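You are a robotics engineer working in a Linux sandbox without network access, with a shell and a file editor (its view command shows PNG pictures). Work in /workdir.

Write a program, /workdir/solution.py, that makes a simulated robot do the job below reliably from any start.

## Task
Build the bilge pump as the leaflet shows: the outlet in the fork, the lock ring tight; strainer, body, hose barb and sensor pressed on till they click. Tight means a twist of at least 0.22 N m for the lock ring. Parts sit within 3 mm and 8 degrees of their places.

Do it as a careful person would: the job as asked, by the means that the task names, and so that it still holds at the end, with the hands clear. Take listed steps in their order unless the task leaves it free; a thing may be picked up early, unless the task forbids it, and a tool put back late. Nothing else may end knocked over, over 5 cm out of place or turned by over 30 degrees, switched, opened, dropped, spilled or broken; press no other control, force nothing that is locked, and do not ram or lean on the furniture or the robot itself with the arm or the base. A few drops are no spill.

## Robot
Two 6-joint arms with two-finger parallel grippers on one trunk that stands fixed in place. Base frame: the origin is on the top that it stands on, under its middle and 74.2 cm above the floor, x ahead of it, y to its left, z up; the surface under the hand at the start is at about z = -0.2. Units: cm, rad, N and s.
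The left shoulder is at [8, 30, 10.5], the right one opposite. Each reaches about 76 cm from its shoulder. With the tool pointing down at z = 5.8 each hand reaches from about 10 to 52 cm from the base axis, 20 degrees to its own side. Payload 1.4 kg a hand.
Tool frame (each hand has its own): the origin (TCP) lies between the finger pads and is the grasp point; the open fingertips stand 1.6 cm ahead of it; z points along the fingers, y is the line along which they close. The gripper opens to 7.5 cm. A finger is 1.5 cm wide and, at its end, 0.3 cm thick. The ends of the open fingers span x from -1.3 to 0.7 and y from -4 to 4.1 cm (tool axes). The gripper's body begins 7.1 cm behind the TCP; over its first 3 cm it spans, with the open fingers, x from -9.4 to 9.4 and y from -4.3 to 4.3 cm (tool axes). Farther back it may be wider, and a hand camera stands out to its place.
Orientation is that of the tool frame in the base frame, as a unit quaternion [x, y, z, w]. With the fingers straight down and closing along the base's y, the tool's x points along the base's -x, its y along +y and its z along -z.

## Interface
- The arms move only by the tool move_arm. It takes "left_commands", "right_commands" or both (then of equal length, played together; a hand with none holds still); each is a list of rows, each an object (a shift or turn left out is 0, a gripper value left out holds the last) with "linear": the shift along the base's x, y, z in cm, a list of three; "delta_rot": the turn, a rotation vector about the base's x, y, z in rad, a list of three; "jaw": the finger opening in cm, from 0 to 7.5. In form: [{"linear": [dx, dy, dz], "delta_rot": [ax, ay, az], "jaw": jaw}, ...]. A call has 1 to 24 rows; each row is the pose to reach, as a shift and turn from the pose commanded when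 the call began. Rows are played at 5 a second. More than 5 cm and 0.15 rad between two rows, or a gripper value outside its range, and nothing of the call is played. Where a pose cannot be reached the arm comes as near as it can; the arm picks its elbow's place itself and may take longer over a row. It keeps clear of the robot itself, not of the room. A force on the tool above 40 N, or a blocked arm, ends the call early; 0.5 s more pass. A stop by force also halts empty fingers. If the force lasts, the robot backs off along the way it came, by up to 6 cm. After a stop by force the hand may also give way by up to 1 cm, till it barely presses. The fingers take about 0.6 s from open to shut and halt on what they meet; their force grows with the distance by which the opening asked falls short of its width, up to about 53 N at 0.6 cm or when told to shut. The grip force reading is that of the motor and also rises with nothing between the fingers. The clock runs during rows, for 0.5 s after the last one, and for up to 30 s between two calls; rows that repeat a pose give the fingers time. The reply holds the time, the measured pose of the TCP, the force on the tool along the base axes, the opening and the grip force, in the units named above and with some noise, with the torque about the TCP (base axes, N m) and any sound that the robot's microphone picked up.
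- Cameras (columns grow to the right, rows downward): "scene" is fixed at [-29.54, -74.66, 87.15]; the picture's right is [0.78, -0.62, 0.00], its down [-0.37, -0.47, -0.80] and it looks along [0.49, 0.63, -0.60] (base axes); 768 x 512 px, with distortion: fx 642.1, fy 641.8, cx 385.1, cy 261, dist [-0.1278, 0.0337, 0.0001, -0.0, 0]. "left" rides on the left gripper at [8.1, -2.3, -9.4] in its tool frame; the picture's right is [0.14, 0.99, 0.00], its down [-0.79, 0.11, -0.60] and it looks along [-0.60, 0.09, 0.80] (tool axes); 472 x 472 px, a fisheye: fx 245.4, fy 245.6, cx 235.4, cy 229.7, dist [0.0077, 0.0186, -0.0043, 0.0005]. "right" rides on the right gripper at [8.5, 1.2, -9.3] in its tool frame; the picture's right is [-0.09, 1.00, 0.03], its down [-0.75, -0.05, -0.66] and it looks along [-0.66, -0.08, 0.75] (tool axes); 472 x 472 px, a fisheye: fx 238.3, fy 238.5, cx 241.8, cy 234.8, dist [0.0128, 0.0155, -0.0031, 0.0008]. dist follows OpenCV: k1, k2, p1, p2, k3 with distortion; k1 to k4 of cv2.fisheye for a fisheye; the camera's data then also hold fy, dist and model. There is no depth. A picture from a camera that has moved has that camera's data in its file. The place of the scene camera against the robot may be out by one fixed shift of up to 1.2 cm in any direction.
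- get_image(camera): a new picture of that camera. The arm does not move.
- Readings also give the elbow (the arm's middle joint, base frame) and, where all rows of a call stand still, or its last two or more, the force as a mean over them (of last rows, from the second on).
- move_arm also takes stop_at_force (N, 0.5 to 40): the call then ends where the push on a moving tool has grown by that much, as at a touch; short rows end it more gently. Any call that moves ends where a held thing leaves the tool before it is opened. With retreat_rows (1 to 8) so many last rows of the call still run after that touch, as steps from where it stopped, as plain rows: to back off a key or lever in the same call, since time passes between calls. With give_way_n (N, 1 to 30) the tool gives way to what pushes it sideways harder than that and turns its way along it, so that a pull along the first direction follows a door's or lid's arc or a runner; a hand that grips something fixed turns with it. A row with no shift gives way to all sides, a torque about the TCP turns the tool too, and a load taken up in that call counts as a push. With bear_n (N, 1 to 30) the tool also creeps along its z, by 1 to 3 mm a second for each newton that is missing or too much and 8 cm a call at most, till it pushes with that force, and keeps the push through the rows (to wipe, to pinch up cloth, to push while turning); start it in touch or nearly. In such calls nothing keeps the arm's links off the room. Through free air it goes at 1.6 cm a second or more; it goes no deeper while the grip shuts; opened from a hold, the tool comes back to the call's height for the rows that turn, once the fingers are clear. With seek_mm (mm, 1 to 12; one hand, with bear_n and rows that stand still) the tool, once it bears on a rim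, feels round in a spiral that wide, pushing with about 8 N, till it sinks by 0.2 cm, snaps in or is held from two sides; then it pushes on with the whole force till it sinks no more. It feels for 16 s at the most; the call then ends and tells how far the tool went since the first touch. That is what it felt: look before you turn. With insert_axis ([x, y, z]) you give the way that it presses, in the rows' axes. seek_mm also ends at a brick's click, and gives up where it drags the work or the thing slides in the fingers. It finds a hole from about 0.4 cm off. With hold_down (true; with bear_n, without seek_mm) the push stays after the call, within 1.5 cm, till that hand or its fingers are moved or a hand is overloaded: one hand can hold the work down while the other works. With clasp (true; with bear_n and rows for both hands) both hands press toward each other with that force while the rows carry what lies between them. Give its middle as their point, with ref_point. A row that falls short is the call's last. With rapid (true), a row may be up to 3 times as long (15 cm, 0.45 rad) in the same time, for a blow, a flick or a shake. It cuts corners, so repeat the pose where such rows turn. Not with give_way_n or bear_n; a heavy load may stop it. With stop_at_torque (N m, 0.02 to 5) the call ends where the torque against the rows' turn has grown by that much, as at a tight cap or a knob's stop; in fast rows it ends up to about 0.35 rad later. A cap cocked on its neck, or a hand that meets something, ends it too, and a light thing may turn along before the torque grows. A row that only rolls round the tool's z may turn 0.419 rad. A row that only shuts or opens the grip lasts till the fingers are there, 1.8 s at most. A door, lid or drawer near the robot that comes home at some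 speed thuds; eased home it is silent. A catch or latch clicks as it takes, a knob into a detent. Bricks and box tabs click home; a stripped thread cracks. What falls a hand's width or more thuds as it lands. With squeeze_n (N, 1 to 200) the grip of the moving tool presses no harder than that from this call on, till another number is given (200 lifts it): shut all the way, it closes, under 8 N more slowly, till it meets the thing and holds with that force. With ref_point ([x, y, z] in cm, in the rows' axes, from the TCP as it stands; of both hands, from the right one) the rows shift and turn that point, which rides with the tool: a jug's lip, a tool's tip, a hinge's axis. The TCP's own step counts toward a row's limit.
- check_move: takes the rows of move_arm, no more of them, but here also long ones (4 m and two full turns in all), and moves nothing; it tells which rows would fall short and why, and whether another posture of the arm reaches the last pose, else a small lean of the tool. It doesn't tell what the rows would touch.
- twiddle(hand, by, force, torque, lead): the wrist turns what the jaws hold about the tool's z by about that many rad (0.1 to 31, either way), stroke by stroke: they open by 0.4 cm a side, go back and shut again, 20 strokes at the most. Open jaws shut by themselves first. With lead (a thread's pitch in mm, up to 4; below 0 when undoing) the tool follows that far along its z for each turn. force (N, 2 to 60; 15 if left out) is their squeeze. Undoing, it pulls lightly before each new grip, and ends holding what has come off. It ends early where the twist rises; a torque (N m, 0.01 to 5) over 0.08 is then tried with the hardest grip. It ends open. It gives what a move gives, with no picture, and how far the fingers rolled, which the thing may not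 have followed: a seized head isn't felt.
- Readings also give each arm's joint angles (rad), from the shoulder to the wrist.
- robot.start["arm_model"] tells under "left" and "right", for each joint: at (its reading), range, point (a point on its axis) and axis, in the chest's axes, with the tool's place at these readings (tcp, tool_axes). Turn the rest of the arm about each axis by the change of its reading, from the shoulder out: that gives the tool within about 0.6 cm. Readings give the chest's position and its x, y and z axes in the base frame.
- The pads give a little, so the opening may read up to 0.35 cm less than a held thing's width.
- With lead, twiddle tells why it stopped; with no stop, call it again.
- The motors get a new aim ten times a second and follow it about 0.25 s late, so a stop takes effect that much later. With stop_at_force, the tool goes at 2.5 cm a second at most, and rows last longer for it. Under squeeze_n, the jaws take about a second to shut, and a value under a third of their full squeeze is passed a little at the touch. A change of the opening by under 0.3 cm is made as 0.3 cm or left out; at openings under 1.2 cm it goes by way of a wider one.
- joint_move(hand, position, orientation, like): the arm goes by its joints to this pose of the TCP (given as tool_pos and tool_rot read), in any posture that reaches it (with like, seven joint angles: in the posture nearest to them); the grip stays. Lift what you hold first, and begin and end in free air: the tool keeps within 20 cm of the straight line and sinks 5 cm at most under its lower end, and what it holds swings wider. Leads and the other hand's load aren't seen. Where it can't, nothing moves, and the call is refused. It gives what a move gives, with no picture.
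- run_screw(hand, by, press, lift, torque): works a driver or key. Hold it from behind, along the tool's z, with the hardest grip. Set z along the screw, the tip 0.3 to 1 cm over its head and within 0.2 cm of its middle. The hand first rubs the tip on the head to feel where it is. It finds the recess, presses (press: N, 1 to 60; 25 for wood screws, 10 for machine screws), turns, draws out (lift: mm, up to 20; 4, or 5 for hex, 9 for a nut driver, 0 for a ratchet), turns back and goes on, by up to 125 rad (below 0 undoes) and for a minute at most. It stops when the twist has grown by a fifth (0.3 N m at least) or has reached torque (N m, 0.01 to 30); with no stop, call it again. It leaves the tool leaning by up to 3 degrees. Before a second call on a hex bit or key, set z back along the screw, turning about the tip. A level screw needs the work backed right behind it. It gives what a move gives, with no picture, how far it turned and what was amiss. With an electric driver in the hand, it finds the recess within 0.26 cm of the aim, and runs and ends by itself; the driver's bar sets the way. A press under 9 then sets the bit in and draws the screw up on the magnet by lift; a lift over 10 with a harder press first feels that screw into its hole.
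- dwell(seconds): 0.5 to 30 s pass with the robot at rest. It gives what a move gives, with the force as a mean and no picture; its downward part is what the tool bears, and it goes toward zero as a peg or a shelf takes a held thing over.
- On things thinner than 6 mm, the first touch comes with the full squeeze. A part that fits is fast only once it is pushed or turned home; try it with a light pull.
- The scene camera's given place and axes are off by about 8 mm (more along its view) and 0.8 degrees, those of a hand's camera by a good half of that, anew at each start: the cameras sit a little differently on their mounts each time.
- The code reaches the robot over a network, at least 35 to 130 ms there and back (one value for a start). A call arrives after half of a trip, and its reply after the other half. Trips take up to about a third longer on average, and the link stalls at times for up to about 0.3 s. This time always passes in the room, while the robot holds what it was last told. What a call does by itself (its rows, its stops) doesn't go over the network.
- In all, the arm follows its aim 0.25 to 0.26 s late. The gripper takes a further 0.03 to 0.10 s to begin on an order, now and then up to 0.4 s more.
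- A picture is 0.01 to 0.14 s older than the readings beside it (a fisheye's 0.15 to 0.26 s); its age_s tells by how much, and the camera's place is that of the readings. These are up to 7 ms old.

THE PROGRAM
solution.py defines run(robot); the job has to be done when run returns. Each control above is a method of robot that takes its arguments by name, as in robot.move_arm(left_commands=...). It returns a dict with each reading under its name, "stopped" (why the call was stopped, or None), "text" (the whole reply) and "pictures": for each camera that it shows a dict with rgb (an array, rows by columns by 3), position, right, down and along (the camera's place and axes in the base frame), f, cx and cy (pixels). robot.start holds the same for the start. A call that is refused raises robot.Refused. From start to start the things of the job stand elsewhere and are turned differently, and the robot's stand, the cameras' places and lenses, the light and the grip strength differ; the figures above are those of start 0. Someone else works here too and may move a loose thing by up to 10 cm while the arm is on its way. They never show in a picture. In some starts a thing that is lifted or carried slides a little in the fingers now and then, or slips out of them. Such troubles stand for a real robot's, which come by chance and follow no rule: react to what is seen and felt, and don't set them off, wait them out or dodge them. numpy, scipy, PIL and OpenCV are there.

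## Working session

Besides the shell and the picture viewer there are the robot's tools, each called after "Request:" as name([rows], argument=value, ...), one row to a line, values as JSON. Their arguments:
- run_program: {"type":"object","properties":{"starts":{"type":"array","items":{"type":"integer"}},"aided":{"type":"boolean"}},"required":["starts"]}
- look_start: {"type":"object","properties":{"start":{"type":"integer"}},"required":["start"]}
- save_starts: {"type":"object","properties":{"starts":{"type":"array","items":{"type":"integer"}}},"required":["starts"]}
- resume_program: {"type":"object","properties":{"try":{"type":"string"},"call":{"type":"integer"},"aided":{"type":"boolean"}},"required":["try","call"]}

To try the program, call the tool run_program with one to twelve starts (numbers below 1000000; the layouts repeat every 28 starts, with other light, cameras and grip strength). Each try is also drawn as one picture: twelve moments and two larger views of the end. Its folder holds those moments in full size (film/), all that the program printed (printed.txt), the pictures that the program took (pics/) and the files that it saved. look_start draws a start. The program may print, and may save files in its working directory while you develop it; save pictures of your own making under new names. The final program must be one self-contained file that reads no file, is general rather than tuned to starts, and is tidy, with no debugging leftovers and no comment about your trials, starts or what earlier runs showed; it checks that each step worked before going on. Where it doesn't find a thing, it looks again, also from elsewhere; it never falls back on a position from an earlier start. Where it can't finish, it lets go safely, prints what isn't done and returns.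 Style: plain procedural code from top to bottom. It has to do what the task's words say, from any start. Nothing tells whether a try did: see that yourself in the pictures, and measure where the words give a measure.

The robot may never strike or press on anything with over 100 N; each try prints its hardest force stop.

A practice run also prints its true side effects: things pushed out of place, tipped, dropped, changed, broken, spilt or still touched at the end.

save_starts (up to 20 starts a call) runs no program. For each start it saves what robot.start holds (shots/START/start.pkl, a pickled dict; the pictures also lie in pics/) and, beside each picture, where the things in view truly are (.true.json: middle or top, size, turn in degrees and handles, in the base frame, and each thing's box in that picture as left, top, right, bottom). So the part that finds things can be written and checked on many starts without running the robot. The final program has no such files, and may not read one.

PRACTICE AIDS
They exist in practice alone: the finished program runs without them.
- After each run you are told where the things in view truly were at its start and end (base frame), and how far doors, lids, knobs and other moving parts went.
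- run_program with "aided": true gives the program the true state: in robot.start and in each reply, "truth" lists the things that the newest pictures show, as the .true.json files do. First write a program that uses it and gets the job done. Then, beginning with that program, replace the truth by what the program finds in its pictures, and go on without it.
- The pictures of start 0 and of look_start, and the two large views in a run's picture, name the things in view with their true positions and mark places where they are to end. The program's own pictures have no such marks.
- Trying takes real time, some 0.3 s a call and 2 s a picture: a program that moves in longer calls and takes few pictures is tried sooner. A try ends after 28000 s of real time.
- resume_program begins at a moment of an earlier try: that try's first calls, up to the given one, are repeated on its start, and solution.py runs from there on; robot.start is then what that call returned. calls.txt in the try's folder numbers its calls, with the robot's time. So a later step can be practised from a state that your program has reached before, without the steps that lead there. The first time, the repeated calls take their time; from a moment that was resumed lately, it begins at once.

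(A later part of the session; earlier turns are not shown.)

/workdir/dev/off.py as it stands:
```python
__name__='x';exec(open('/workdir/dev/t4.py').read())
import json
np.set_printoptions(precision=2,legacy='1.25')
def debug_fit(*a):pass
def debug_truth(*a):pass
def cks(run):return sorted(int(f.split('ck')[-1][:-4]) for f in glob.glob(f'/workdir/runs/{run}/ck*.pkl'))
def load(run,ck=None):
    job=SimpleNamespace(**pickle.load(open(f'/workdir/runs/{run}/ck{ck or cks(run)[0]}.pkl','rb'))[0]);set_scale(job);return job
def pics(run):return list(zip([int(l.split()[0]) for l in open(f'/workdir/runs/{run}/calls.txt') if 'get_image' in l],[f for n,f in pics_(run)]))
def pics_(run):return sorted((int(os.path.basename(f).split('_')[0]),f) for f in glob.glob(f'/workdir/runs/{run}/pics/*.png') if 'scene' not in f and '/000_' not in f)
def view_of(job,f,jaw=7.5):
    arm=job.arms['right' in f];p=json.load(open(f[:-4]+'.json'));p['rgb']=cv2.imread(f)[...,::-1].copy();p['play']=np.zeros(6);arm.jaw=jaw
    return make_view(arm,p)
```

Request:
run_program(starts=[56,61,65,67,68,71,73,81,82,83], aided=true)

```text
start 56: the program ran to its end; ended at 606 s after 484 calls; force stops 0; side effects: none; picture: runs/031_start56/film.png
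truly, at the start (base frame, cm): impeller middle [19.5, 14.2, 1.0], turned 77.0 degrees; seal ring middle [29.8, 26.7, 0.1], turned 150.0 degrees; motor cartridge middle [22.8, -1.3, 2.9], turned -131.0 degrees; strainer base middle [41.6, 6.8, 1.0], turned -159.0 degrees; pump body middle [43.1, 16.0, 2.7], turned -157.0 degrees; lock ring middle [34.4, -4.9, 0.8], turned -129.0 degrees; hose barb middle [41.1, -1.5, 1.2], turned -86.0 degrees; water level sensor middle [18.1, -13.6, 1.5], turned 69.0 degrees; red plug middle [36.3, -27.3, 0.6], turned -114.0 degrees; red plug middle [37.1, -33.2, 0.6], turned -84.0 degrees; red lead middle [26.4, -29.2, 0.1]; blue plug middle [39.9, -48.7, 0.6], turned -111.0 degrees; leaflet middle [63.6, 11.4, 13.5], turned -88.0 degrees
truly, at the end (base frame, cm): motor cartridge middle [30.7, 17.3, 8.3], turned -99.0 degrees; strainer base middle [30.7, 17.3, 1.6], turned 174.0 degrees; pump body middle [30.8, 15.3, 4.0], turned -87.0 degrees; lock ring middle [30.7, 17.3, 6.9], turned 87.0 degrees; hose barb middle [31.0, 11.9, 6.9], turned -18.0 degrees; water level sensor middle [31.6, 5.3, 2.1], turned 94.0 degrees; red lead middle [26.4, -29.2, 0.1]; red plug middle [37.1, -33.2, 0.6], turned -84.0 degrees; red plug middle [36.3, -27.3, 0.6], turned -114.0 degrees; blue plug middle [39.9, -48.7, 0.6], turned -111.0 degrees; leaflet middle [63.6, 11.4, 13.5], turned -88.0 degrees
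The pump is built.

start 61: the program ran to its end; ended at 629 s after 508 calls; force stops 0; side effects: none; picture: runs/031_start61/film.png
truly, at the start (base frame, cm): impeller middle [48.4, 3.7, 0.8], turned -24.0 degrees; seal ring middle [46.9, 31.4, -0.1], turned 95.0 degrees; motor cartridge middle [21.5, 12.2, 2.6], turned 16.0 degrees; non-return insert middle [37.3, -4.1, 0.7], turned 18.0 degrees; strainer base middle [45.3, -12.6, 0.8], turned 104.0 degrees; pump body middle [35.0, 28.0, 2.4], turned 31.0 degrees; lock ring middle [7.5, 8.8, 0.5], turned -67.0 degrees; hose barb middle [26.8, -11.5, 1.0], turned 169.0 degrees; water level sensor middle [21.0, 35.0, 1.3], turned 141.0 degrees; red plug middle [41.8, -25.4, 0.4], turned -52.0 degrees; red plug middle [40.8, -36.1, 0.4], turned -25.0 degrees; red lead middle [33.4, -37.1, -0.1]; blue plug middle [40.9, -53.1, 0.4], turned -127.0 degrees; leaflet middle [65.7, 10.4, 13.1], turned -84.0 degrees
truly, at the end (base frame, cm): motor cartridge middle [32.6, 14.5, 7.8], turned 33.0 degrees; strainer base middle [32.6, 14.4, 1.4], turned 167.0 degrees; pump body middle [32.7, 12.5, 3.7], turned -87.0 degrees; lock ring middle [32.6, 14.4, 6.5], turned -35.0 degrees; hose barb middle [32.9, 9.2, 6.5], turned 12.0 degrees; water level sensor middle [33.4, 2.8, 1.9], turned 94.0 degrees; red lead middle [33.4, -37.1, -0.1]; red plug middle [40.8, -36.1, 0.4], turned -25.0 degrees; red plug middle [41.8, -25.4, 0.4], turned -52.0 degrees
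The strainer: the arm is blocked
The pump is built.

start 65: the program ran to its end; ended at 664 s after 532 calls; force stops 0; side effects: none; picture: runs/031_start65/film.png
truly, at the start (base frame, cm): impeller middle [21.2, 21.3, 0.3], turned 133.0 degrees; seal ring middle [51.3, 8.8, -0.6], turned 40.0 degrees; motor cartridge middle [44.0, -20.1, 2.1], turned 55.0 degrees; non-return insert middle [44.6, -9.5, 0.2], turned -103.0 degrees; strainer base middle [26.1, 10.1, 0.3], turned 4.0 degrees; pump body middle [26.5, -0.2, 1.9], turned 101.0 degrees; lock ring middle [39.1, -9.0, 0.0], turned -10.0 degrees; hose barb middle [20.7, -8.2, 0.4], turned 27.0 degrees; water level sensor middle [44.0, 1.5, 0.8], turned -177.0 degrees; red plug middle [35.7, -33.6, -0.1], turned -84.0 degrees; red plug middle [36.9, -39.0, -0.1], turned -87.0 degrees; red lead middle [26.0, -38.3, -0.6]; blue plug middle [31.5, -50.7, -0.1], turned -120.0 degrees; leaflet middle [66.5, -2.8, 11.9], turned -87.0 degrees
truly, at the end (base frame, cm): motor cartridge middle [34.2, 12.5, 7.3], turned 41.0 degrees; strainer base middle [34.3, 12.5, 0.9], turned -44.0 degrees; pump body middle [34.2, 10.5, 3.2], turned -91.0 degrees; lock ring middle [34.3, 12.5, 6.0], turned 162.0 degrees; hose barb middle [34.2, 7.3, 6.0], turned 50.0 degrees; water level sensor middle [34.2, 0.9, 1.3], turned 90.0 degrees; red lead middle [26.0, -38.3, -0.6]; red plug middle [35.7, -33.6, -0.1], turned -84.0 degrees; red plug middle [36.9, -39.0, -0.1], turned -87.0 degrees; blue plug middle [31.5, -50.7, -0.1], turned -120.0 degrees
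The cartridge: it does not sit as it should
The cartridge: it has moved
The lock ring: it is no longer where it was
The sensor: there is no way to take it
The pump is built.

start 67: the program ran to its end; ended at 1101 s after 789 calls; force stops 0; side effects: none; picture: runs/031_start67/film.png
truly, at the start (base frame, cm): impeller middle [30.1, 63.2, 1.0], turned -178.0 degrees; seal ring middle [40.8, 9.3, 0.1], turned -155.0 degrees; motor cartridge middle [21.0, 5.2, 2.8], turned -138.0 degrees; non-return insert middle [30.1, -4.8, 0.9], turned 74.0 degrees; strainer base middle [35.8, 51.8, 1.0], turned -54.0 degrees; pump body middle [12.1, 49.0, 2.6], turned -55.0 degrees; lock ring middle [21.7, 16.1, 0.7], turned -84.0 degrees; hose barb middle [20.1, 27.0, 1.2], turned 110.0 degrees; water level sensor middle [44.4, 40.7, 1.5], turned 131.0 degrees; red plug middle [34.1, -24.0, 0.6], turned -90.0 degrees; blue plug middle [32.2, -34.0, 0.6], turned -87.0 degrees; red lead middle [24.7, -16.5, 0.1]; leaflet middle [63.5, 34.1, 13.0], turned -81.0 degrees; red plug middle [36.1, -6.4, 0.6], turned -66.0 degrees
truly, at the end (base frame, cm): motor cartridge middle [33.1, 32.8, 8.0], turned 0.0 degrees; strainer base middle [33.1, 32.8, 1.6], turned -39.0 degrees; pump body middle [33.1, 30.9, 3.9], turned -89.0 degrees; lock ring middle [33.1, 32.8, 6.7], turned -66.0 degrees; hose barb middle [33.2, 27.6, 6.7], turned 43.0 degrees; water level sensor middle [33.5, 21.2, 2.1], turned 92.0 degrees; blue plug middle [32.2, -34.0, 0.6], turned -87.0 degrees; red plug middle [34.1, -24.0, 0.6], turned -90.0 degrees; red lead middle [24.7, -16.5, 0.1]; red plug middle [36.1, -6.4, 0.6], turned -66.0 degrees; leaflet middle [64.2, 34.2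, 13.0], turned -81.0 degrees
The body: it is not to be seen
The cartridge: stopped in row 11 (left hand): the held thing left the tool; the commanded pose is now the measured one
The cartridge: the arm is blocked
The lock ring: the arm is blocked
The hose barb: the arm fell short
The hose barb: the arm is blocked
The hose barb: the arm is blocked
The pump is built.

start 68: the program ran to its end; ended at 688 s after 577 calls; force stops 0; side effects: none; picture: runs/031_start68/film.png
truly, at the start (base frame, cm): impeller middle [14.7, 11.5, 0.4], turned -78.0 degrees; seal ring middle [14.9, 28.8, -0.5], turned -94.0 degrees; motor cartridge middle [11.6, 3.0, 2.2], turned 25.0 degrees; non-return insert middle [32.9, -17.5, 0.3], turned -89.0 degrees; strainer base middle [20.1, -9.7, 0.4], turned 84.0 degrees; pump body middle [29.2, 18.1, 2.0], turned 50.0 degrees; lock ring middle [48.9, -20.7, 0.2], turned -138.0 degrees; water level sensor middle [23.9, -19.1, 0.9], turned -135.0 degrees; red plug middle [27.3, -40.1, 0.0], turned -45.0 degrees; leaflet middle [54.1, 11.7, 13.1], turned -78.0 degrees; red plug middle [34.2, -48.3, 0.0], turned -77.0 degrees; red lead middle [21.1, -47.4, -0.5]; blue plug middle [30.6, -55.2, 0.0], turned -126.0 degrees
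truly, at the end (base frame, cm): motor cartridge middle [26.2, 4.8, 7.5], turned 28.0 degrees; strainer base middle [26.2, 4.8, 1.0], turned 103.0 degrees; pump body middle [26.3, 2.8, 3.4], turned -86.0 degrees; lock ring middle [26.2, 4.8, 6.2], turned -39.0 degrees; hose barb middle [26.6, -0.4, 6.2], turned -44.0 degrees; water level sensor middle [27.2, -6.9, 1.5], turned -85.0 degrees; red plug middle [27.3, -40.1, 0.0], turned -45.0 degrees; red lead middle [21.1, -47.4, -0.5]; red plug middle [34.2, -48.3, 0.0], turned -77.0 degrees; blue plug middle [30.6, -55.2, 0.0], turned -126.0 degrees; leaflet middle [54.1, 11.7, 13.1], turned -78.0 degrees
The seal ring: the arm is blocked
The seal ring: the arm is blocked
The hose barb: the arm fell short
The pump is built.

start 71: the program ran to its end; ended at 1127 s after 748 calls; force stops 0; side effects: none; picture: runs/031_start71/film.png
truly, at the start (base frame, cm): impeller middle [21.5, -10.7, 0.4], turned 27.0 degrees; seal ring middle [41.3, 11.7, -0.5], turned -157.0 degrees; motor cartridge middle [44.1, -2.8, 2.2], turned -105.0 degrees; non-return insert middle [13.6, -19.9, 0.3], turned -57.0 degrees; strainer base middle [23.1, -25.1, 0.4], turned 178.0 degrees; pump body middle [39.7, 24.6, 2.1], turned -91.0 degrees; lock ring middle [30.5, -17.5, 0.1], turned -169.0 degrees; hose barb middle [42.5, -18.0, 0.6], turned -129.0 degrees; red plug middle [36.0, -38.7, 0.0], turned -141.0 degrees; red lead middle [26.2, -40.3, -0.5]; red plug middle [31.9, -54.4, 0.0], turned -161.0 degrees; blue plug middle [30.2, -59.7, -0.1], turned -73.0 degrees; leaflet middle [63.0, -2.4, 13.0], turned -94.0 degrees
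truly, at the end (base frame, cm): motor cartridge middle [31.6, 2.8, 7.7], turned -108.0 degrees; strainer base middle [31.7, 2.8, 1.0], turned -122.0 degrees; pump body middle [31.6, 0.7, 3.4], turned -91.0 degrees; lock ring middle [31.7, 2.8, 6.3], turned -173.0 degrees; hose barb middle [31.6, -2.6, 6.3], turned -30.0 degrees; water level sensor middle [18.8, 22.3, 0.9], turned -160.0 degrees; red lead middle [26.2, -40.3, -0.5]; red plug middle [36.0, -38.7, 0.0], turned -141.0 degrees; red plug middle [31.9, -54.4, 0.0], turned -161.0 degrees; blue plug middle [30.2, -59.7, -0.1], turned -73.0 degrees
The sensor: it is not to be seen
The sensor: it is not to be seen
The sensor: it is not to be seen
The sensor: it is not to be seen
Stopped: the sensor could not be fitted
Not fitted: sensor

start 73: the program ran to its end; ended at 695 s after 548 calls; force stops 0; side effects: none; picture: runs/031_start73/film.png
truly, at the start (base frame, cm): impeller middle [26.6, -1.3, 0.3], turned -133.0 degrees; seal ring middle [46.8, 2.4, -0.6], turned -94.0 degrees; motor cartridge middle [21.7, 5.6, 2.2], turned -23.0 degrees; non-return insert middle [41.7, 8.1, 0.2], turned -166.0 degrees; strainer base middle [24.3, -19.3, 0.3], turned -82.0 degrees; pump body middle [40.0, 28.1, 2.0], turned -162.0 degrees; lock ring middle [21.0, 27.9, 0.1], turned -179.0 degrees; hose barb middle [15.3, -4.0, 0.5], turned -132.0 degrees; water level sensor middle [45.8, 20.0, 0.8], turned 26.0 degrees; red plug middle [42.9, -31.2, -0.1], turned -93.0 degrees; red plug middle [39.4, -39.0, -0.1], turned -67.0 degrees; red lead middle [30.8, -36.2, -0.6]; blue plug middle [38.3, -48.0, -0.1], turned -55.0 degrees; leaflet middle [63.7, 18.8, 11.4], turned -85.0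 degrees
truly, at the end (base frame, cm): motor cartridge middle [34.4, 11.8, 7.5], turned -2.0 degrees; strainer base middle [34.5, 11.8, 0.9], turned -47.0 degrees; pump body middle [34.7, 9.8, 3.3], turned -85.0 degrees; lock ring middle [34.5, 11.8, 6.2], turned -43.0 degrees; hose barb middle [35.0, 6.5, 6.2], turned -20.0 degrees; water level sensor middle [35.7, -0.1, 1.4], turned 95.0 degrees; red lead middle [30.8, -36.2, -0.6]; red plug middle [39.4, -39.0, -0.1], turned -67.0 degrees; red plug middle [42.9, -31.2, -0.1], turned -93.0 degrees; blue plug middle [38.3, -48.0, -0.1], turned -55.0 degrees; leaflet middle [63.7, 18.8, 11.4], turned -85.0 degrees
The insert: the arm is blocked
The pump is built.

start 81: the program ran to its end; ended at 699 s after 578 calls; force stops 0; side effects: none; picture: runs/031_start81/film.png
truly, at the start (base frame, cm): impeller middle [26.6, -25.3, 1.0], turned -28.0 degrees; seal ring middle [18.8, -1.6, 0.1], turned 30.0 degrees; motor cartridge middle [18.3, -21.1, 2.9], turned 143.0 degrees; non-return insert middle [41.6, -10.1, 0.9], turned 28.0 degrees; strainer base middle [40.5, -3.7, 1.0], turned 53.0 degrees; pump body middle [37.9, 11.5, 2.7], turned -105.0 degrees; lock ring middle [38.9, -27.4, 0.8], turned 80.0 degrees; hose barb middle [26.5, -33.3, 1.2], turned 109.0 degrees; water level sensor middle [30.1, 22.6, 1.5], turned -20.0 degrees; red plug middle [30.8, -43.4, 0.6], turned -70.0 degrees; leaflet middle [62.9, -6.2, 13.8], turned -91.0 degrees; red lead middle [17.7, -52.3, 0.1]; red plug middle [25.3, -59.8, 0.6], turned -90.0 degrees; blue plug middle [32.8, -63.6, 0.6], turned -46.0 degrees
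truly, at the end (base frame, cm): motor cartridge middle [31.4, -1.7, 8.3], turned 180.0 degrees; strainer base middle [31.3, -1.8, 1.6], turned 63.0 degrees; pump body middle [31.2, -3.8, 4.0], turned -94.0 degrees; lock ring middle [31.3, -1.8, 6.9], turned -12.0 degrees; hose barb middle [31.0, -7.1, 6.9], turned 21.0 degrees; water level sensor middle [30.6, -13.8, 2.1], turned -93.0 degrees; red plug middle [30.8, -43.4, 0.6], turned -70.0 degrees; red lead middle [17.7, -52.3, 0.1]; red plug middle [25.3, -59.8, 0.6], turned -90.0 degrees; blue plug middle [32.8, -63.6, 0.6], turned -46.0 degrees
The seal ring: the arm is blocked
The hose barb: the arm is blocked
The pump is built.

start 82: the program ran to its end; ended at 623 s after 517 calls; force stops 0; side effects: none; picture: runs/031_start82/film.png
truly, at the start (base frame, cm): impeller middle [20.7, 17.8, 1.1], turned -52.0 degrees; seal ring middle [48.4, 5.5, 0.1], turned 143.0 degrees; motor cartridge middle [27.2, -7.6, 3.0], turned -130.0 degrees; non-return insert middle [43.7, -4.2, 1.0], turned -163.0 degrees; strainer base middle [40.9, -19.3, 1.1], turned -89.0 degrees; pump body middle [39.6, 16.7, 2.8], turned 134.0 degrees; lock ring middle [28.8, 17.2, 0.8], turned -24.0 degrees; hose barb middle [33.5, -26.2, 1.3], turned -53.0 degrees; water level sensor middle [42.0, -9.6, 1.6], turned -173.0 degrees; red plug middle [33.2, -39.3, 0.7], turned -96.0 degrees; red lead middle [22.6, -45.2, 0.1]; red plug middle [33.3, -52.5, 0.7], turned -88.0 degrees; blue plug middle [35.8, -62.9, 0.6], turned -89.0 degrees; leaflet middle [67.7, 1.9, 12.7], turned -91.0 degrees
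truly, at the end (base frame, cm): motor cartridge middle [34.5, 5.7, 8.5], turned -115.0 degrees; strainer base middle [34.6, 5.7, 1.7], turned -59.0 degrees; pump body middle [34.5, 3.7, 4.2], turned -91.0 degrees; lock ring middle [34.6, 5.7, 7.1], turned -107.0 degrees; hose barb middle [34.5, 0.2, 7.1], turned 67.0 degrees; water level sensor middle [34.5, -6.5, 2.2], turned 90.0 degrees; red plug middle [33.2, -39.3, 0.7], turned -96.0 degrees; red lead middle [22.6, -45.2, 0.1]; red plug middle [33.3, -52.5, 0.7], turned -88.0 degrees; blue plug middle [35.8, -62.9, 0.6], turned -89.0 degrees
The pump is built.

start 83: the program ran to its end; ended at 704 s after 572 calls; force stops 0; side effects: none; picture: runs/031_start83/film.png
truly, at the start (base frame, cm): impeller middle [19.4, 3.7, 1.2], turned -40.0 degrees; seal ring middle [29.9, 28.0, 0.2], turned -70.0 degrees; motor cartridge middle [15.2, -23.7, 3.2], turned 44.0 degrees; non-return insert middle [40.0, 0.9, 1.1], turned 113.0 degrees; strainer base middle [43.1, 30.6, 1.2], turned 142.0 degrees; pump body middle [15.8, 42.8, 3.0], turned -153.0 degrees; lock ring middle [19.3, 23.3, 0.9], turned 51.0 degrees; hose barb middle [43.3, -14.7, 1.4], turned -54.0 degrees; water level sensor middle [41.7, 7.7, 1.7], turned 8.0 degrees; red plug middle [39.3, -23.9, 0.7], turned -77.0 degrees; red lead middle [25.0, -32.3, 0.2]; blue plug middle [39.5, -44.7, 0.7], turned -29.0 degrees; red plug middle [30.0, -44.0, 0.7], turned -94.0 degrees; leaflet middle [63.9, 11.7, 13.5], turned -87.0 degrees
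truly, at the end (base frame, cm): motor cartridge middle [30.8, 15.5, 8.9], turned 43.0 degrees; strainer base middle [30.8, 15.5, 1.9], turned 83.0 degrees; pump body middle [30.9, 13.4, 4.4], turned -88.0 degrees; lock ring middle [30.8, 15.5, 7.4], turned -73.0 degrees; hose barb middle [31.0, 9.8, 7.5], turned 21.0 degrees; water level sensor middle [31.5, 2.8, 2.4], turned 93.0 degrees; red lead middle [25.0, -32.3, 0.2]; red plug middle [30.0, -44.0, 0.7], turned -94.0 degrees; red plug middle [39.3, -23.9, 0.7], turned -77.0 degrees; blue plug middle [39.5, -44.7, 0.7], turned -29.0 degrees
The cartridge: the arm is blocked
The lock ring: the arm is blocked
The pump is built.
```

```bash
cd /workdir; cat src/60_scene.py; cat dev/debug.py
```

```text
# ---------------------------------------------------------------- finding things on the table

PUMP = pump_shapes()
EDGE_POINTS = {name: np.vstack([outline(solid, np.array([0, 99.0, 0]), 0.3)[0] for solid in shape])
               for name, shape in PUMP.items()}
CELL, MARGINS = 0.4, (0, 0.4, 0.8, 1.6)
GRID = np.stack(np.meshgrid(np.arange(-10, 75, CELL), np.arange(-65, 80, CELL), [0.0], indexing="ij"), -1)[:, :, 0]


def set_scale(job):
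    job.scale = np.exp(job.estimate[4])
    job.shapes = {name: scaled(shape, job.scale) for name, shape in PUMP.items()}


def solids_of(job, names, T=np.eye(4)):
    return [solid for name in names for solid in placed(job.shapes[name], T @ job.places[name])]


def corners(job, name, T):
    """Points along the edges of a part at the pose T."""
    return apply(T, job.scale * EDGE_POINTS[name])


def middle(job, name, T):
    return apply(T, job.shapes[name][0]["middle"])


def tilt_of(T):
    return np.arccos(np.clip(T[2, 2], -1, 1))


def resting(job, name, spot, yaw, tilt=0.0, turn=0.0):
    """The pose of a part that stands on a spot with this heading and tilt."""
    T = pose(rot([0, 0, yaw]) @ rot([0, tilt, 0]) @ rot([0, 0, turn]))
    return shift(*(spot - np.r_[middle(job, name, T)[:2], corners(job, name, T)[:, 2].min()])) @ T


def settled(job, name, T):
    """The resting pose on the table that is nearest to the pose T."""
    spot = np.r_[middle(job, name, T)[:2], job.estimate[2]]
    poses = [resting(job, name, spot, heading(T[:, 0]))]
    for tilt, _ in RESTS[name]:
        yaw = heading(T[:, 2])
        poses.append(resting(job, name, spot, yaw, tilt, heading((rot([0, -tilt, 0]) @ rot([0, 0, -yaw]) @ T[:3, :3])[:, 0])))
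    return min(poses, key=lambda U: abs(tilt_of(U) - tilt_of(T)))


def robot_solids(job):
    """The camera pole and the arms' feet."""
    solids = [lathe(GREY, [(0, 0), (r, 0), (r, top), (0, top)]) for r, top in ((5.5, 5), (3.9, 10), (2.2, 30))]
    for arm in job.arms:
        solids += placed([block(GREY, (-4.4, 4.4), (-11, 11), (0, 1.5)), lathe(GREY, [(0, 0), (4, 0), (4, 14), (0, 14)])],
                         shift(*arm.points[0, :2]))
    return placed(solids, shift(z=job.estimate[2]))


def pump_solids(job):
    """The plate with all that is built on it, in the plate's frame."""
    return job.shapes["plate"] + [solid for name, seat in job.built.items() for solid in placed(job.shapes[name], seat)]


def surroundings(job, name):
    """The pump and all loose parts but this one, in the base frame."""
    return placed(pump_solids(job), plate_pose(job.estimate)) + solids_of(job, set(job.places) - {name})


def uncovered(view, solids, margin):
    """A mask of the pixels that are over margin away from these solids."""
    mask = np.ones(view.lab.shape[:2], np.float32)
    for solid in solids:
        X = outline(solid, np.zeros(3), 0.5)[0]
        X = X[unit(X)[:, 2] > 0.2]
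        if len(X) > 2:
            cv2.fillConvexPoly(mask, cv2.convexHull(project(view.lens, X).astype(np.int32)), 0)
    return cv2.erode(mask, np.ones((2 * margin + 1,) * 2))


def on_grid(job, view, image, height):
    """An image laid on the table's grid at this height, and the weight of each cell."""
    X = apply(inv(camera_pose(view, job.estimate)), GRID + [0, 0, job.estimate[2] + height]).astype(np.float32)
    distance = np.linalg.norm(X, axis=2)
    values = sample(view, np.dstack([image / np.float32(255), uncovered(view, view.hand, 3)]), X)
    return values[..., 0], values[..., 1] * (X[..., 2] > np.cos(FIELD) * distance) * (30 / distance) ** 3


def patches(job, name, views, count, known=()):
    """The likeliest places of a thing, by its paint, leaving out what known solids cover."""
    paint, inner, outer, height, _ = LOOKS[name]
    total = weight = 0
    for view in views:
        mask = uncovered(view, placed(known, inv(camera_pose(view, job.estimate))), 1)
        values, weights = on_grid(job, view, view.paints[paint] * mask, height)
        total, weight = total + values * weights, weight + weights
    steps = np.arange(-int((1.6 * outer + 1.5) / CELL), int((1.6 * outer + 1.5) / CELL) + 1) * CELL
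    r = np.hypot(*np.meshgrid(steps, steps))

    def mean_over(region):
        kernel = (region / region.sum()).astype(np.float32)
        return cv2.filter2D(total, -1, kernel) / (cv2.filter2D(weight, -1, kernel) + 0.1)

    surround = (r < inner - 0.6) | (r > outer + 0.8) & (r <= steps[-1])
    response = (mean_over((r >= inner) & (r <= outer)) - 1.5 * mean_over(surround)) * (GRID[..., 0] > -5)
    found, least = [], max(0.05, 0.3 * response.max())
    while len(found) < count and response.max() > least:
        found.append(GRID.reshape(-1, 3)[response.argmax()] + [0, 0, job.estimate[2]])
        response[np.linalg.norm(GRID[..., :2] - found[-1][:2], axis=2) < outer + 2] = 0
    return found


def fit_loose(job, view, name, guesses, sigma, wobble=0.01):
    """Fits a loose part near one of the guessed places; the result's place is given in the base frame."""
    eye, tipped = camera_pose(view, job.estimate), tilt_of(guesses[0]) > 0.7
    A = adjoint(inv(guesses[0]) @ shift(*middle(job, name, guesses[0])))
    tilt, yaw = max(wobble, 0.025 * tipped), 0.2 if tipped or LOOKS[name][4] > 1 else 1e-3
    scenery = placed(surroundings(job, name), inv(eye))
    cov, fits = A @ spread(sigma, sigma, 0.17 + 3 * wobble, tilt, tilt, yaw) @ A.T, []
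    for some in (guesses, guesses[::2], guesses[1::2] or guesses):
        fits.append(fit(view, job.shapes[name], [inv(eye) @ guess for guess in some], cov, view.hand + scenery, scenery))
        if fits[-1].edges > 0.68 or fits[-1].colour < 0.25:
            break
    found = max(fits, key=lambda trial: trial.score * trial.edges)
    found.place = eye @ found.pose
    return found


def sight_plate(job, view):
    """Fits the plate with all that is built on it, learns from it, and returns the sighting or None."""
    T, J, noise = plate_in_view(job, view)
    cov = J @ job.cov @ J.T + noise
    blockers = view.hand + solids_of(job, job.places, inv(camera_pose(view, job.estimate)))
    found = fit(view, pump_solids(job), [T], 2 * cov, blockers)
    if found.count < 80 or found.colour < 0.3 or found.edges < 0.4:
        return None
    learn(job, view, found)
    found.pose[:3, 3] *= np.exp(job.estimate[4]) / job.scale
    set_scale(job)
    return found


def find_plate(job, views):
    """Finds the plate and calibrates both arms on it."""
    trials = []
    for view in views:
        eye = camera_pose(view, job.estimate)
        for spot in patches(job, "plate", [view], 1, robot_solids(job)):
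            guesses = [inv(eye) @ upright(spot, yaw) @ shift(-5.5) for yaw in np.arange(12) * np.pi / 6]
            A = adjoint(shift(5.5))
            found = fit(view, job.shapes["plate"], guesses, A @ spread(2, 1.2, 1.2, 0.04, 0.04, 0.2) @ A.T, view.hand)
            trials.append((found.score * found.seen, view, eye @ found.pose, found))
    score, view, T, found = max(trials, key=lambda trial: trial[0], default=(0, None, None, None))
    if score < 0.25:
        return False
    job.estimate[:4] = np.r_[T[:2, 3], job.estimate[2], heading(T[:3, 0])]
    learn(job, view, found)
    points = np.array(list(itertools.product((-5.0, 2, 9, 16), (-5, 0, 5), [0])))
    for view in best_views(job, views, apply(T, points), []):
        sight_plate(job, view)
    return True


def best_views(job, views, points, scenery):
    """The views that show these points, the best first."""
    merits = []
    for view in views:
        T = inv(camera_pose(view, job.estimate))
        seen = in_sight(view, view.hand + placed(scenery, T), apply(T, points), 2).mean()
        merits.append(seen ** 2 / np.linalg.norm(apply(T, points.mean(0))))
    return [views[i] for i in np.argsort(merits)[::-1] if merits[i] > 0.006]


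def find_part(job, name, views, least=0.25, wobble=0.01):
    """Looks for a part in these views, on the table and on its seat, and notes its place; tells whether it was found."""
    scenery, sightings = surroundings(job, name), [(least, None)]

    def try_out(guesses, sigma, wobble, odds):
        around = middle(job, name, guesses[0]) + LOOKS[name][2] * np.vstack([np.eye(3), -np.eye(3)[:2]]) * [1, 1, 0.5]
        fits = [fit_loose(job, view, name, guesses, sigma, wobble) for view in best_views(job, views, around, scenery)[:2]]
        scores = [found.score * min(1, found.seen / 0.7) for found in fits]
        debug("find", name, guesses[0][:3, 3].round(1), tilt_of(guesses[0]), odds * np.quantile(scores or [0], 0.7), [(round(f.colour, 2), round(f.edges, 2), f.count) for f in fits])
        if fits:
            sightings.append((odds * np.quantile(scores, 0.7), max(fits, key=lambda found: found.score * found.edges * found.seen).place))
        return max(score for score, _ in sightings)

    best, seat = least, plate_pose(job.estimate) @ seat_pose(job, name)
    for height in (0, PARTS[name].catch, PARTS[name].entry) if name in job.handled else ():
        best = try_out([shift(z=height) @ seat], 0.3, 0.1, 0.9)
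    for rank, spot in enumerate(patches(job, name, views, 5, robot_solids(job) + scenery[LOOKS[name][0] not in PLAIN:])):
        for tilt, turn in [(0, 0)] + RESTS[name] if rank < 2 or best < 0.45 else ():
            odds = 1 if not tilt or name == "hose barb" else 0.5 if name not in job.handled or tilt > 3 else 0.85
            count = 12 if 0 < tilt < 3 else LOOKS[name][4]
            if 0.8 * odds > best:
                best = try_out([resting(job, name, spot, 2 * np.pi * i / count, tilt, turn) for i in range(count)], 0.8, wobble, odds)
    job.places[name] = max(sightings, key=lambda sighting: sighting[0])[1]
    if job.places[name] is None:
        del job.places[name]
    return name in job.places


def map_clutter(job, views):
    """Maps the bare table, and the heights of what stands on it beside the pump's parts."""
    sums = np.zeros((3,) + GRID.shape[:2], np.float32)
    for view in views:
        known = placed(robot_solids(job) + surroundings(job, None), inv(camera_pose(view, job.estimate)))
        mask = uncovered(view, known, 4)
        for total, image in zip(sums, (255, view.paints[NONE], view.paints[WHITE])):
            total += np.prod(on_grid(job, view, image * mask, 0), 0)
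    seen = sums[0] > 0.05
    bare = seen & (sums[1] > 0.35 * sums[0])
    taken = np.uint8(seen & ~bare)
    job.bare = cv2.morphologyEx(np.uint8(bare), cv2.MORPH_CLOSE, np.ones((25, 25))) > taken
    bulky = cv2.morphologyEx(taken, cv2.MORPH_OPEN, np.ones((11, 11)))
    bulky = cv2.morphologyEx(bulky, cv2.MORPH_CLOSE, np.ones((15, 15)))
    card = cv2.blur(sums[2] * bulky, (51, 51)) > 0.5 * cv2.blur(sums[0] * bulky, (51, 51))
    leaning = bulky * np.minimum(0.5 + 2 * CELL * cv2.distanceTransform(bulky, cv2.DIST_L2, 3), 12)
    boxes = 11 * cv2.dilate(bulky * ~card, np.ones((7, 7)))
    job.clutter = np.max([1.2 * taken, leaning, boxes], 0).astype(np.float32)


def height_maps(job, name):
    """The heights of all but this part, widened by each of the MARGINS."""
    heights = job.clutter + np.float32(job.estimate[2])
    eye = np.array([30, 0, 3000.0])
    rays = unit(GRID.reshape(-1, 3) - eye)
    tops = eye[2] + rays[:, 2] * cast(robot_solids(job) + surroundings(job, name), eye, rays)[0]
    tops[tops > job.estimate[2]] = np.maximum(tops[tops > job.estimate[2]], job.estimate[2] + 0.9)
    heights = np.maximum(heights, tops.reshape(heights.shape))
    return np.array([cv2.dilate(heights, cv2.getStructuringElement(cv2.MORPH_ELLIPSE, (2 * round(m / CELL) + 1,) * 2))
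                     for m in MARGINS])


def cells(points):
    return tuple(np.clip(np.rint((points[:, :2] - GRID[0, 0, :2]) / CELL), 0, np.array(GRID.shape[:2]) - 1).astype(int).T)


import pickle,os
np.set_printoptions(suppress=True,linewidth=200,precision=3,legacy='1.25');cv2.setNumThreads(1)
DBG=SimpleNamespace(n=0,calls=0,t=0,log=open('log.txt','w',buffering=1),truth={},trace=open('trace.pkl','wb'))
def debug(*a):
    if a[0]!='find' or DBG.t>60:print('%.0f'%DBG.t,*[round(x,3) if isinstance(x,float) else x for x in a],file=DBG.log)
def debug_reply(job,r):
    DBG.t=r['time_s'];x=[(k,r[k]) for k in r if not any(w in k for w in('stops so far','allow','mean force','truth','_tool_','wrist_force','_torque','gripper_','joint angles','elbow','chest','time_s','text','pictures')) and r[k] is not None]
    if x:debug('   >>',x)
    pickle.dump((DBG.t,[(a.q,a.aim,r[a.name+'_wrist_force'],r[a.name+'_torque']) for a in job.arms],{n:(t.get('centre'),t.get('yaw'),t.get('tilt')) for n,t in DBG.truth.items()}),DBG.trace);DBG.trace.flush()
def debug_fit(tag,view,items,*a):
    im=cv2.resize(view.lens['rgb'][...,::-1],None,fx=2,fy=2,interpolation=cv2.INTER_CUBIC);DBG.n+=1
    for shape,f in items:
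        if f is None:debug('#%d'%DBG.n,tag,'NONE');continue
        e=edgelets(view,placed(shape,f.pose),view.hand,[],4*PIXEL*np.linalg.norm(f.pose[:3,3]))
        for x,y in (project(view.lens,e.points)+.5)*2-.5:cv2.circle(im,(int(x*8),int(y*8)),7,(255,0,255),-1,cv2.LINE_AA,3)
        debug('#%d'%DBG.n,tag,'c%.2f e%.2f n%d'%(f.colour,f.edges,f.count),*a)
    cv2.putText(im:=im[::-1,::-1].copy(),'%d %s'%(DBG.n,tag),(200,330),0,.9,(0,255,255),2);cv2.imwrite('f%03d.jpg'%DBG.n,im)
def debug_truth(job,view,name):
    t=[t for n,t in DBG.truth.items() if name in n]
    return t and ('TRUE',t[0]['centre'],t[0]['foot_top_z'],t[0].get('yaw'),t[0].get('tilt'))
class Counting:
    def __init__(s,r):s.r=r;s.start=r.start;s.Refused=r.Refused
    def __getattr__(s,k):
        def f(**kw):
            DBG.calls+=1;r=getattr(s.r,k)(**kw);DBG.truth.update({t['name']:t for t in r.get('truth') or []});return r
        return f
def debug_resume(job):
    job.robot=Counting(job.robot)
    if job.robot.start.get('resumed'):
        d,DBG.calls=min((pickle.load(open('/workdir/runs/'+f+'.pkl','rb')) for f in open('/workdir/dev/resume.txt').read().split()),key=lambda c:abs(c[0]['reply']['time_s']-job.robot.start['resumed']));vars(job).update(d);set_scale(job)
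def debug_checkpoint(job,name):
    note(job,job.robot.dwell(seconds=.5))
    pickle.dump(({k:v for k,v in vars(job).items() if k!='robot'},DBG.calls),open('ck%d.pkl'%DBG.calls,'wb'));debug('CHECKPOINT',DBG.calls,name,'cpu %.0f'%time.process_time())
_run=run
def run(robot):
    if robot.start.get('time_s',1)>0:robot.start=dict(pickle.load(open('/workdir/shots/0/start.pkl','rb')),resumed=robot.start['time_s'])
    _run(robot)
_survey=survey
def survey(job):
    if job.clutter is None:_survey(job)
_build_in=build_in
def build_in(job,name):
    if name not in job.built:_build_in(job,name)
```

```bash
cd /workdir && grep -n "sensor" runs/031_start71/log.txt | cut -c1-170 | head -30
```

```text
1:117 find sensor [19.2 21.8 -0.4] 0.0 0.234 [(0.32, 0.76, 141), (0.29, 0.72, 151)]
2:117 find sensor [17.2 21.8  1.1] 1.57 0.147 [(0.38, 0.59, 131), (0.5, 0.65, 153)]
3:117 find sensor [17.2 21.8  2.1] 1.57 0.095 [(0.2, 0.38, 118), (0.41, 0.58, 116)]
4:117 find sensor [19.2 21.8  3.1] 3.14 0.177 [(0.35, 0.87, 85), (0.45, 0.84, 95)]
5:117 find sensor [58.  -8.6 -0.4] 0.0 0.035 [(0.07, 0.44, 91), (0.11, 0.36, 86)]
6:117 find sensor [56.  -8.6  1.1] 1.57 0.024 [(0.08, 0.45, 94), (0.13, 0.4, 82)]
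7:117 find sensor [56.  -8.6  2.1] 1.57 0.015 [(0.06, 0.39, 70), (0.09, 0.37, 70)]
8:117 find sensor [58.  -8.6  3.1] 3.14 0.018 [(0.09, 0.42, 62), (0.1, 0.33, 62)]
9:117 find sensor [60.8  3.8 -0.4] 0.0 0.037 [(0.07, 0.42, 72), (0.12, 0.31, 79)]
10:117 find sensor [58.8  3.8  1.1] 1.57 0.027 [(0.13, 0.32, 79), (0.15, 0.39, 49)]
11:117 find sensor [58.8  3.8  2.1] 1.57 0.013 [(0.11, 0.25, 81), (0.1, 0.25, 81)]
12:117 find sensor [60.8  3.8  3.1] 3.14 0.029 [(0.15, 0.4, 59), (0.2, 0.26, 60)]
13:117 find sensor [ 58.8 -19.8  -0.4] 0.0 0.055 [(0.08, 0.38, 97), (0.17, 0.39, 96)]
14:117 find sensor [ 56.8 -19.8   1.1] 1.57 0.034 [(0.15, 0.39, 95), (0.17, 0.42, 72)]
15:117 find sensor [ 56.8 -19.8   2.1] 1.57 0.032 [(0.14, 0.44, 90), (0.18, 0.37, 95)]
16:117 find sensor [ 58.8 -19.8   3.1] 3.14 0.015 [(0.07, 0.35, 69), (0.08, 0.38, 52)]
359:621 CHECKPOINT 480 sensor cpu 57
360:621 find sensor [61.6  4.2 -0.7] 0.0 0.067 [(0.18, 0.44, 87), (0.11, 0.38, 62)]
361:621 find sensor [ 56.8 -10.2  -0.7] 0.0 0.045 [(0.09, 0.48, 68)]
362:651 find sensor [61.2  3.  -0.7] 0.0 0.042 [(0.13, 0.41, 76), (0.06, 0.28, 82)]
363:651 find sensor [59.2  3.   0.8] 1.57 0.06 [(0.29, 0.49, 70), (0.17, 0.42, 54)]
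364:651 find sensor [59.2  3.   1.8] 1.57 0.032 [(0.21, 0.3, 75), (0.21, 0.3, 51)]
365:651 find sensor [61.2  3.   2.7] 3.14 0.052 [(0.25, 0.48, 67), (0.13, 0.46, 58)]
366:651 find sensor [18.8 22.6 -0.7] 0.0 0.239 [(0.31, 0.73, 149), (0.32, 0.77, 138)]
367:651 find sensor [16.8 22.6  0.8] 1.57 0.152 [(0.55, 0.64, 153), (0.34, 0.59, 113)]
368:651 find sensor [16.8 22.6  1.8] 1.57 0.11 [(0.43, 0.58, 112), (0.28, 0.56, 89)]
369:651 find sensor [18.8 22.6  2.7] 3.14 0.19 [(0.48, 0.86, 92), (0.33, 0.89, 83)]
370:651 find sensor [ 56.8 -10.6  -0.7] 0.0 0.024 [(0.08, 0.32, 75), (0.04, 0.44, 60)]
371:651 find sensor [ 54.8 -10.6   0.8] 1.57 0.037 [(0.18, 0.54, 56), (0.05, 0.32, 68)]
372:651 find sensor [ 54.8 -10.6   1.8] 1.57 0.016 [(0.12, 0.31, 74), (0.07, 0.38, 58)]
```

```bash
cd /workdir && cat src/50_vision.py | head -110; cat dev/b2.py; grep -n "sensor" -A4 src/30_shapes.py
```

```text
# ---------------------------------------------------------------- fitting shapes to pictures
# Poses here are given in the camera's frame, and their covariances in the shape's own frame.

PIXEL, FIELD = 1 / 240, 1.07  # rad: one pixel, and the fisheye's usable half angle
PLAIN = (WHITE, GREY, STEEL)
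RANDOM = np.random.default_rng(0)


def project(lens, X):
    r = np.hypot(X[..., 0], X[..., 1]) + 1e-9
    angle = np.arctan2(r, X[..., 2])
    k, a = [float(c) for c in lens["dist"]], angle * angle
    d = angle * (1 + a * (k[0] + a * (k[1] + a * (k[2] + a * k[3])))) / r
    return np.stack([lens["cx"] + lens["f"] * d * X[..., 0], lens["cy"] + lens["fy"] * d * X[..., 1]], -1)


def sample(view, image, X, mode=cv2.INTER_LINEAR):
    """The image's values towards the points X (rows by columns by 3)."""
    return cv2.remap(image, project(view.lens, X.astype(np.float32)).astype(np.float32), None, mode)


def ramp(x, zero, one):
    return np.clip((x - zero) / (one - zero), 0, 1)


def paint_maps(rgb, wood):
    """How much each pixel looks like each paint, from 0 to 255; NONE stands for the bare table."""
    hue, saturation, value = cv2.split(cv2.cvtColor(rgb + 6, cv2.COLOR_RGB2HSV))
    tint = (rgb + 6) / (rgb + 6).mean(2, keepdims=True) - 1
    woody = tint @ wood / (wood @ wood)
    table = ramp(np.linalg.norm(tint - wood, axis=2) / (0.05 + 0.3 * np.linalg.norm(wood)), 1.3, 0.7)
    value = value / np.median(value[table >= min(0.9, table.max())])
    wood_saturation = 1 - (1 + wood.min()) / (1 + wood.max())
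    vivid = ramp(saturation, max(wood_saturation + 0.05, 0.4), max(wood_saturation + 0.17, 0.6))
    plain = ramp(woody, 0.75, 0.35) * ramp(saturation, 0.45, 0.3)
    dark = ramp(value, 0.42, 0.24) * ramp(saturation, 0.75, 0.55)

    def hued(middle, width):
        return ramp(np.abs((hue - middle + 180) % 360 - 180), width + 8, width)

    maps = {NONE: table * ramp(value, 0.3, 0.5),
            BLACK: np.maximum(dark, ramp(woody, 0.9, 0.65) * ramp(value, 1, 0.45) * ramp(saturation, 0.5, 0.35)),
            WHITE: plain * ramp(value, 0.45, 0.8),
            GREY: np.maximum(0.8 * dark ** 2, plain * ramp(value, 1.5, 1.1)),
            STEEL: plain * ramp(value, 0.3, 0.5),
            BLUE: hued(222, 25) * ramp(saturation, 0.25, 0.45),
            RED: hued(0, 17) * ramp(saturation, 0.4, 0.6),
            GREEN: hued(140, 35) * ramp(saturation, 0.25, 0.45),
            YELLOW: hued(51, 15) * vivid * ramp(value, 0.4, 0.7),
            ORANGE: hued(25, 15) * vivid * ramp(value, 0.4, 0.7)}
    return {paint: (255 * m).astype(np.uint8) for paint, m in maps.items()}


def make_view(arm, picture):
    rgb = picture["rgb"].astype(np.float32) * arm.gains.astype(np.float32)
    return SimpleNamespace(
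        arm=arm, lens=picture, q=inverse(arm, camera_reading(picture) @ inv(arm.given_mount)),
        play=picture["play"], paints=paint_maps(cv2.GaussianBlur(rgb, None, 0.7), arm.wood),
        lab=cv2.cvtColor(rgb / 280, cv2.COLOR_RGB2Lab) * np.float32([1, 1.3, 1.3]),
        hand=placed(finger_shapes(arm.side, arm.jaw) + palm_shapes(arm.side), inv(arm.mount)))


def in_sight(view, blockers, X, margin):
    """Which of the points X lie in the picture, over margin pixels away from anything in front."""
    rays, distance = unit(X), np.linalg.norm(X, axis=1)
    around = unit(rays + margin * PIXEL * np.array([[[1, 1, 0]], [[1, -1, 0]], [[-1, 1, 0]], [[-1, -1, 0]]]))
    depth = cast(blockers, np.zeros(3), around.reshape(-1, 3))[0].reshape(4, -1).min(0)
    pixels = project(view.lens, X)
    framed = ((pixels > 4) & (pixels < np.array(view.lab.shape[1::-1]) - 5)).all(1)
    return (depth > distance) & framed & (rays[:, 2] > np.cos(FIELD))


def edgelets(view, shape, blockers, backdrop, step):
    """The visible edge points of a shape: where they are, their normals and the paints on both sides."""
    eye = np.zeros(3)
    points, tangents = (np.vstack(a) for a in zip(*[outline(solid, eye, step) for solid in shape]))
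    rays, distance = unit(points), np.linalg.norm(points, axis=1)
    normals = unit(np.cross(rays, tangents))
    depth, paint = (a.reshape(3, -1) for a in
                    cast(shape + backdrop, eye, np.vstack([rays - 2e-4 * normals, rays + 2e-4 * normals, rays])))
    keep = np.flatnonzero((np.abs(depth[:2].min(0) - distance) < 0.3) & (depth[2] > distance - 0.02))
    whole = len(keep)
    keep = keep[in_sight(view, blockers, points[keep], 2.5)]
    return SimpleNamespace(points=points[keep], rays=rays[keep], normals=normals[keep], distance=distance[keep],
                           paints=paint[:2, keep], seen=len(keep) / max(whole, 1))


def paint_scores(view, shape, T, twists, blockers, backdrop, width):
    """How well the picture's colours match the shape at each of the twisted poses, from -1 to 1."""
    solids = placed(shape, T)
    edges = edgelets(view, solids, blockers, backdrop, 6 * PIXEL * np.linalg.norm(T[:3, 3]))
    border = np.flatnonzero(edges.paints[0] != edges.paints[1])
    border = border[::1 + len(border) // 90]
    scores, total = np.zeros(len(twists)), 1e-9
    if len(border) < 6:
        return scores
    offsets = np.array([-width, -(width + 1) / 2, -1.2, 1.2, (width + 1) / 2, width])[:, None, None] * PIXEL
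    X = (unit(edges.rays[border] + offsets * edges.normals[border]) * edges.distance[border, None]).reshape(-1, 3)
    X = X[in_sight(view, blockers, X, 1.5)]
    own, labels = cast(solids, np.zeros(3), unit(X))[1], cast(solids + backdrop, np.zeros(3), unit(X))[1]
    turns = T[:3, :3] @ Rotation.from_rotvec(twists[:, 3:]).as_matrix()
    moved = apply(inv(T), X) @ turns.transpose(0, 2, 1) + apply(T, twists[:, :3])[:, None]
    pixels = project(view.lens, moved.astype(np.float32)).astype(np.float32)
    for paint in set(own) - {NONE}:
        inside, outside = (own == paint) & (labels == paint), ~np.isin(labels, PLAIN if paint in PLAIN else paint)
        if min(inside.sum(), outside.sum()) > 3:
            values = cv2.remap(view.paints[paint], pixels, None, cv2.INTER_LINEAR) / np.float32(255)
            scores += inside.sum() * (values[:, inside].mean(1) - values[:, outside].mean(1))
            total += inside.sum()
    return scores / total
exec(open('dev/off.py').read())
def pic_at(run,t):
    T={int(l.split()[0]):float(l.split()[1]) for l in open(f'runs/{run}/calls.txt') if l[0].isdigit()}
    return min(pics(run),key=lambda p:abs(T[p[0]]-t-.4))[1]
def show(job,v,P,paint,r=70):
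    x,y=project(v.lens,apply(inv(camera_pose(v,job.estimate)),np.array(P,float)))
    c=lambda im:cv2.resize(cv2.getRectSubPix(im,(2*r,2*r),(float(x),float(y)))[::-1,::-1],(280,280),interpolation=cv2.INTER_CUBIC)
    return np.vstack([c(v.lens['rgb'][...,::-1].copy()),c(cv2.cvtColor(v.paints[paint],cv2.COLOR_GRAY2BGR))])
35:        "sensor": [hull(YELLOW, [(a * x, b * y, z) for a in sides for b in sides for x, y, z in corner])]
36-                  + [lathe(BLACK, [(0, 3.4), (0.58, 3.61), (0, 3.61)], shift(y=1.2 * a)) for a in sides]}
37-
38-
39-def finger_shapes(side, jaw):
--
60:         "sensor": (YELLOW, 0, 2.5, 2.4, 7)}
61-# The other ways than upright in which a part can rest: its tilt, and its turn about its own axis.
62-RESTS = {"strainer": [(3.14, 0), (1.57, 0)], "impeller": [(2.1, 0)], "body": [(1.57, 1.32), (1.57, -1.32)],
63-         "seal ring": [], "cartridge": [(1.75, 0)], "lock ring": [(3.14, 0), (1.57, 0)], "insert": [(1.03, 0), (2.12, 0)],
64:         "hose barb": [(1.795, 0)], "sensor": [(1.57, 0), (1.57, 1.57), (3.14, 0)]}
65-
66-
```

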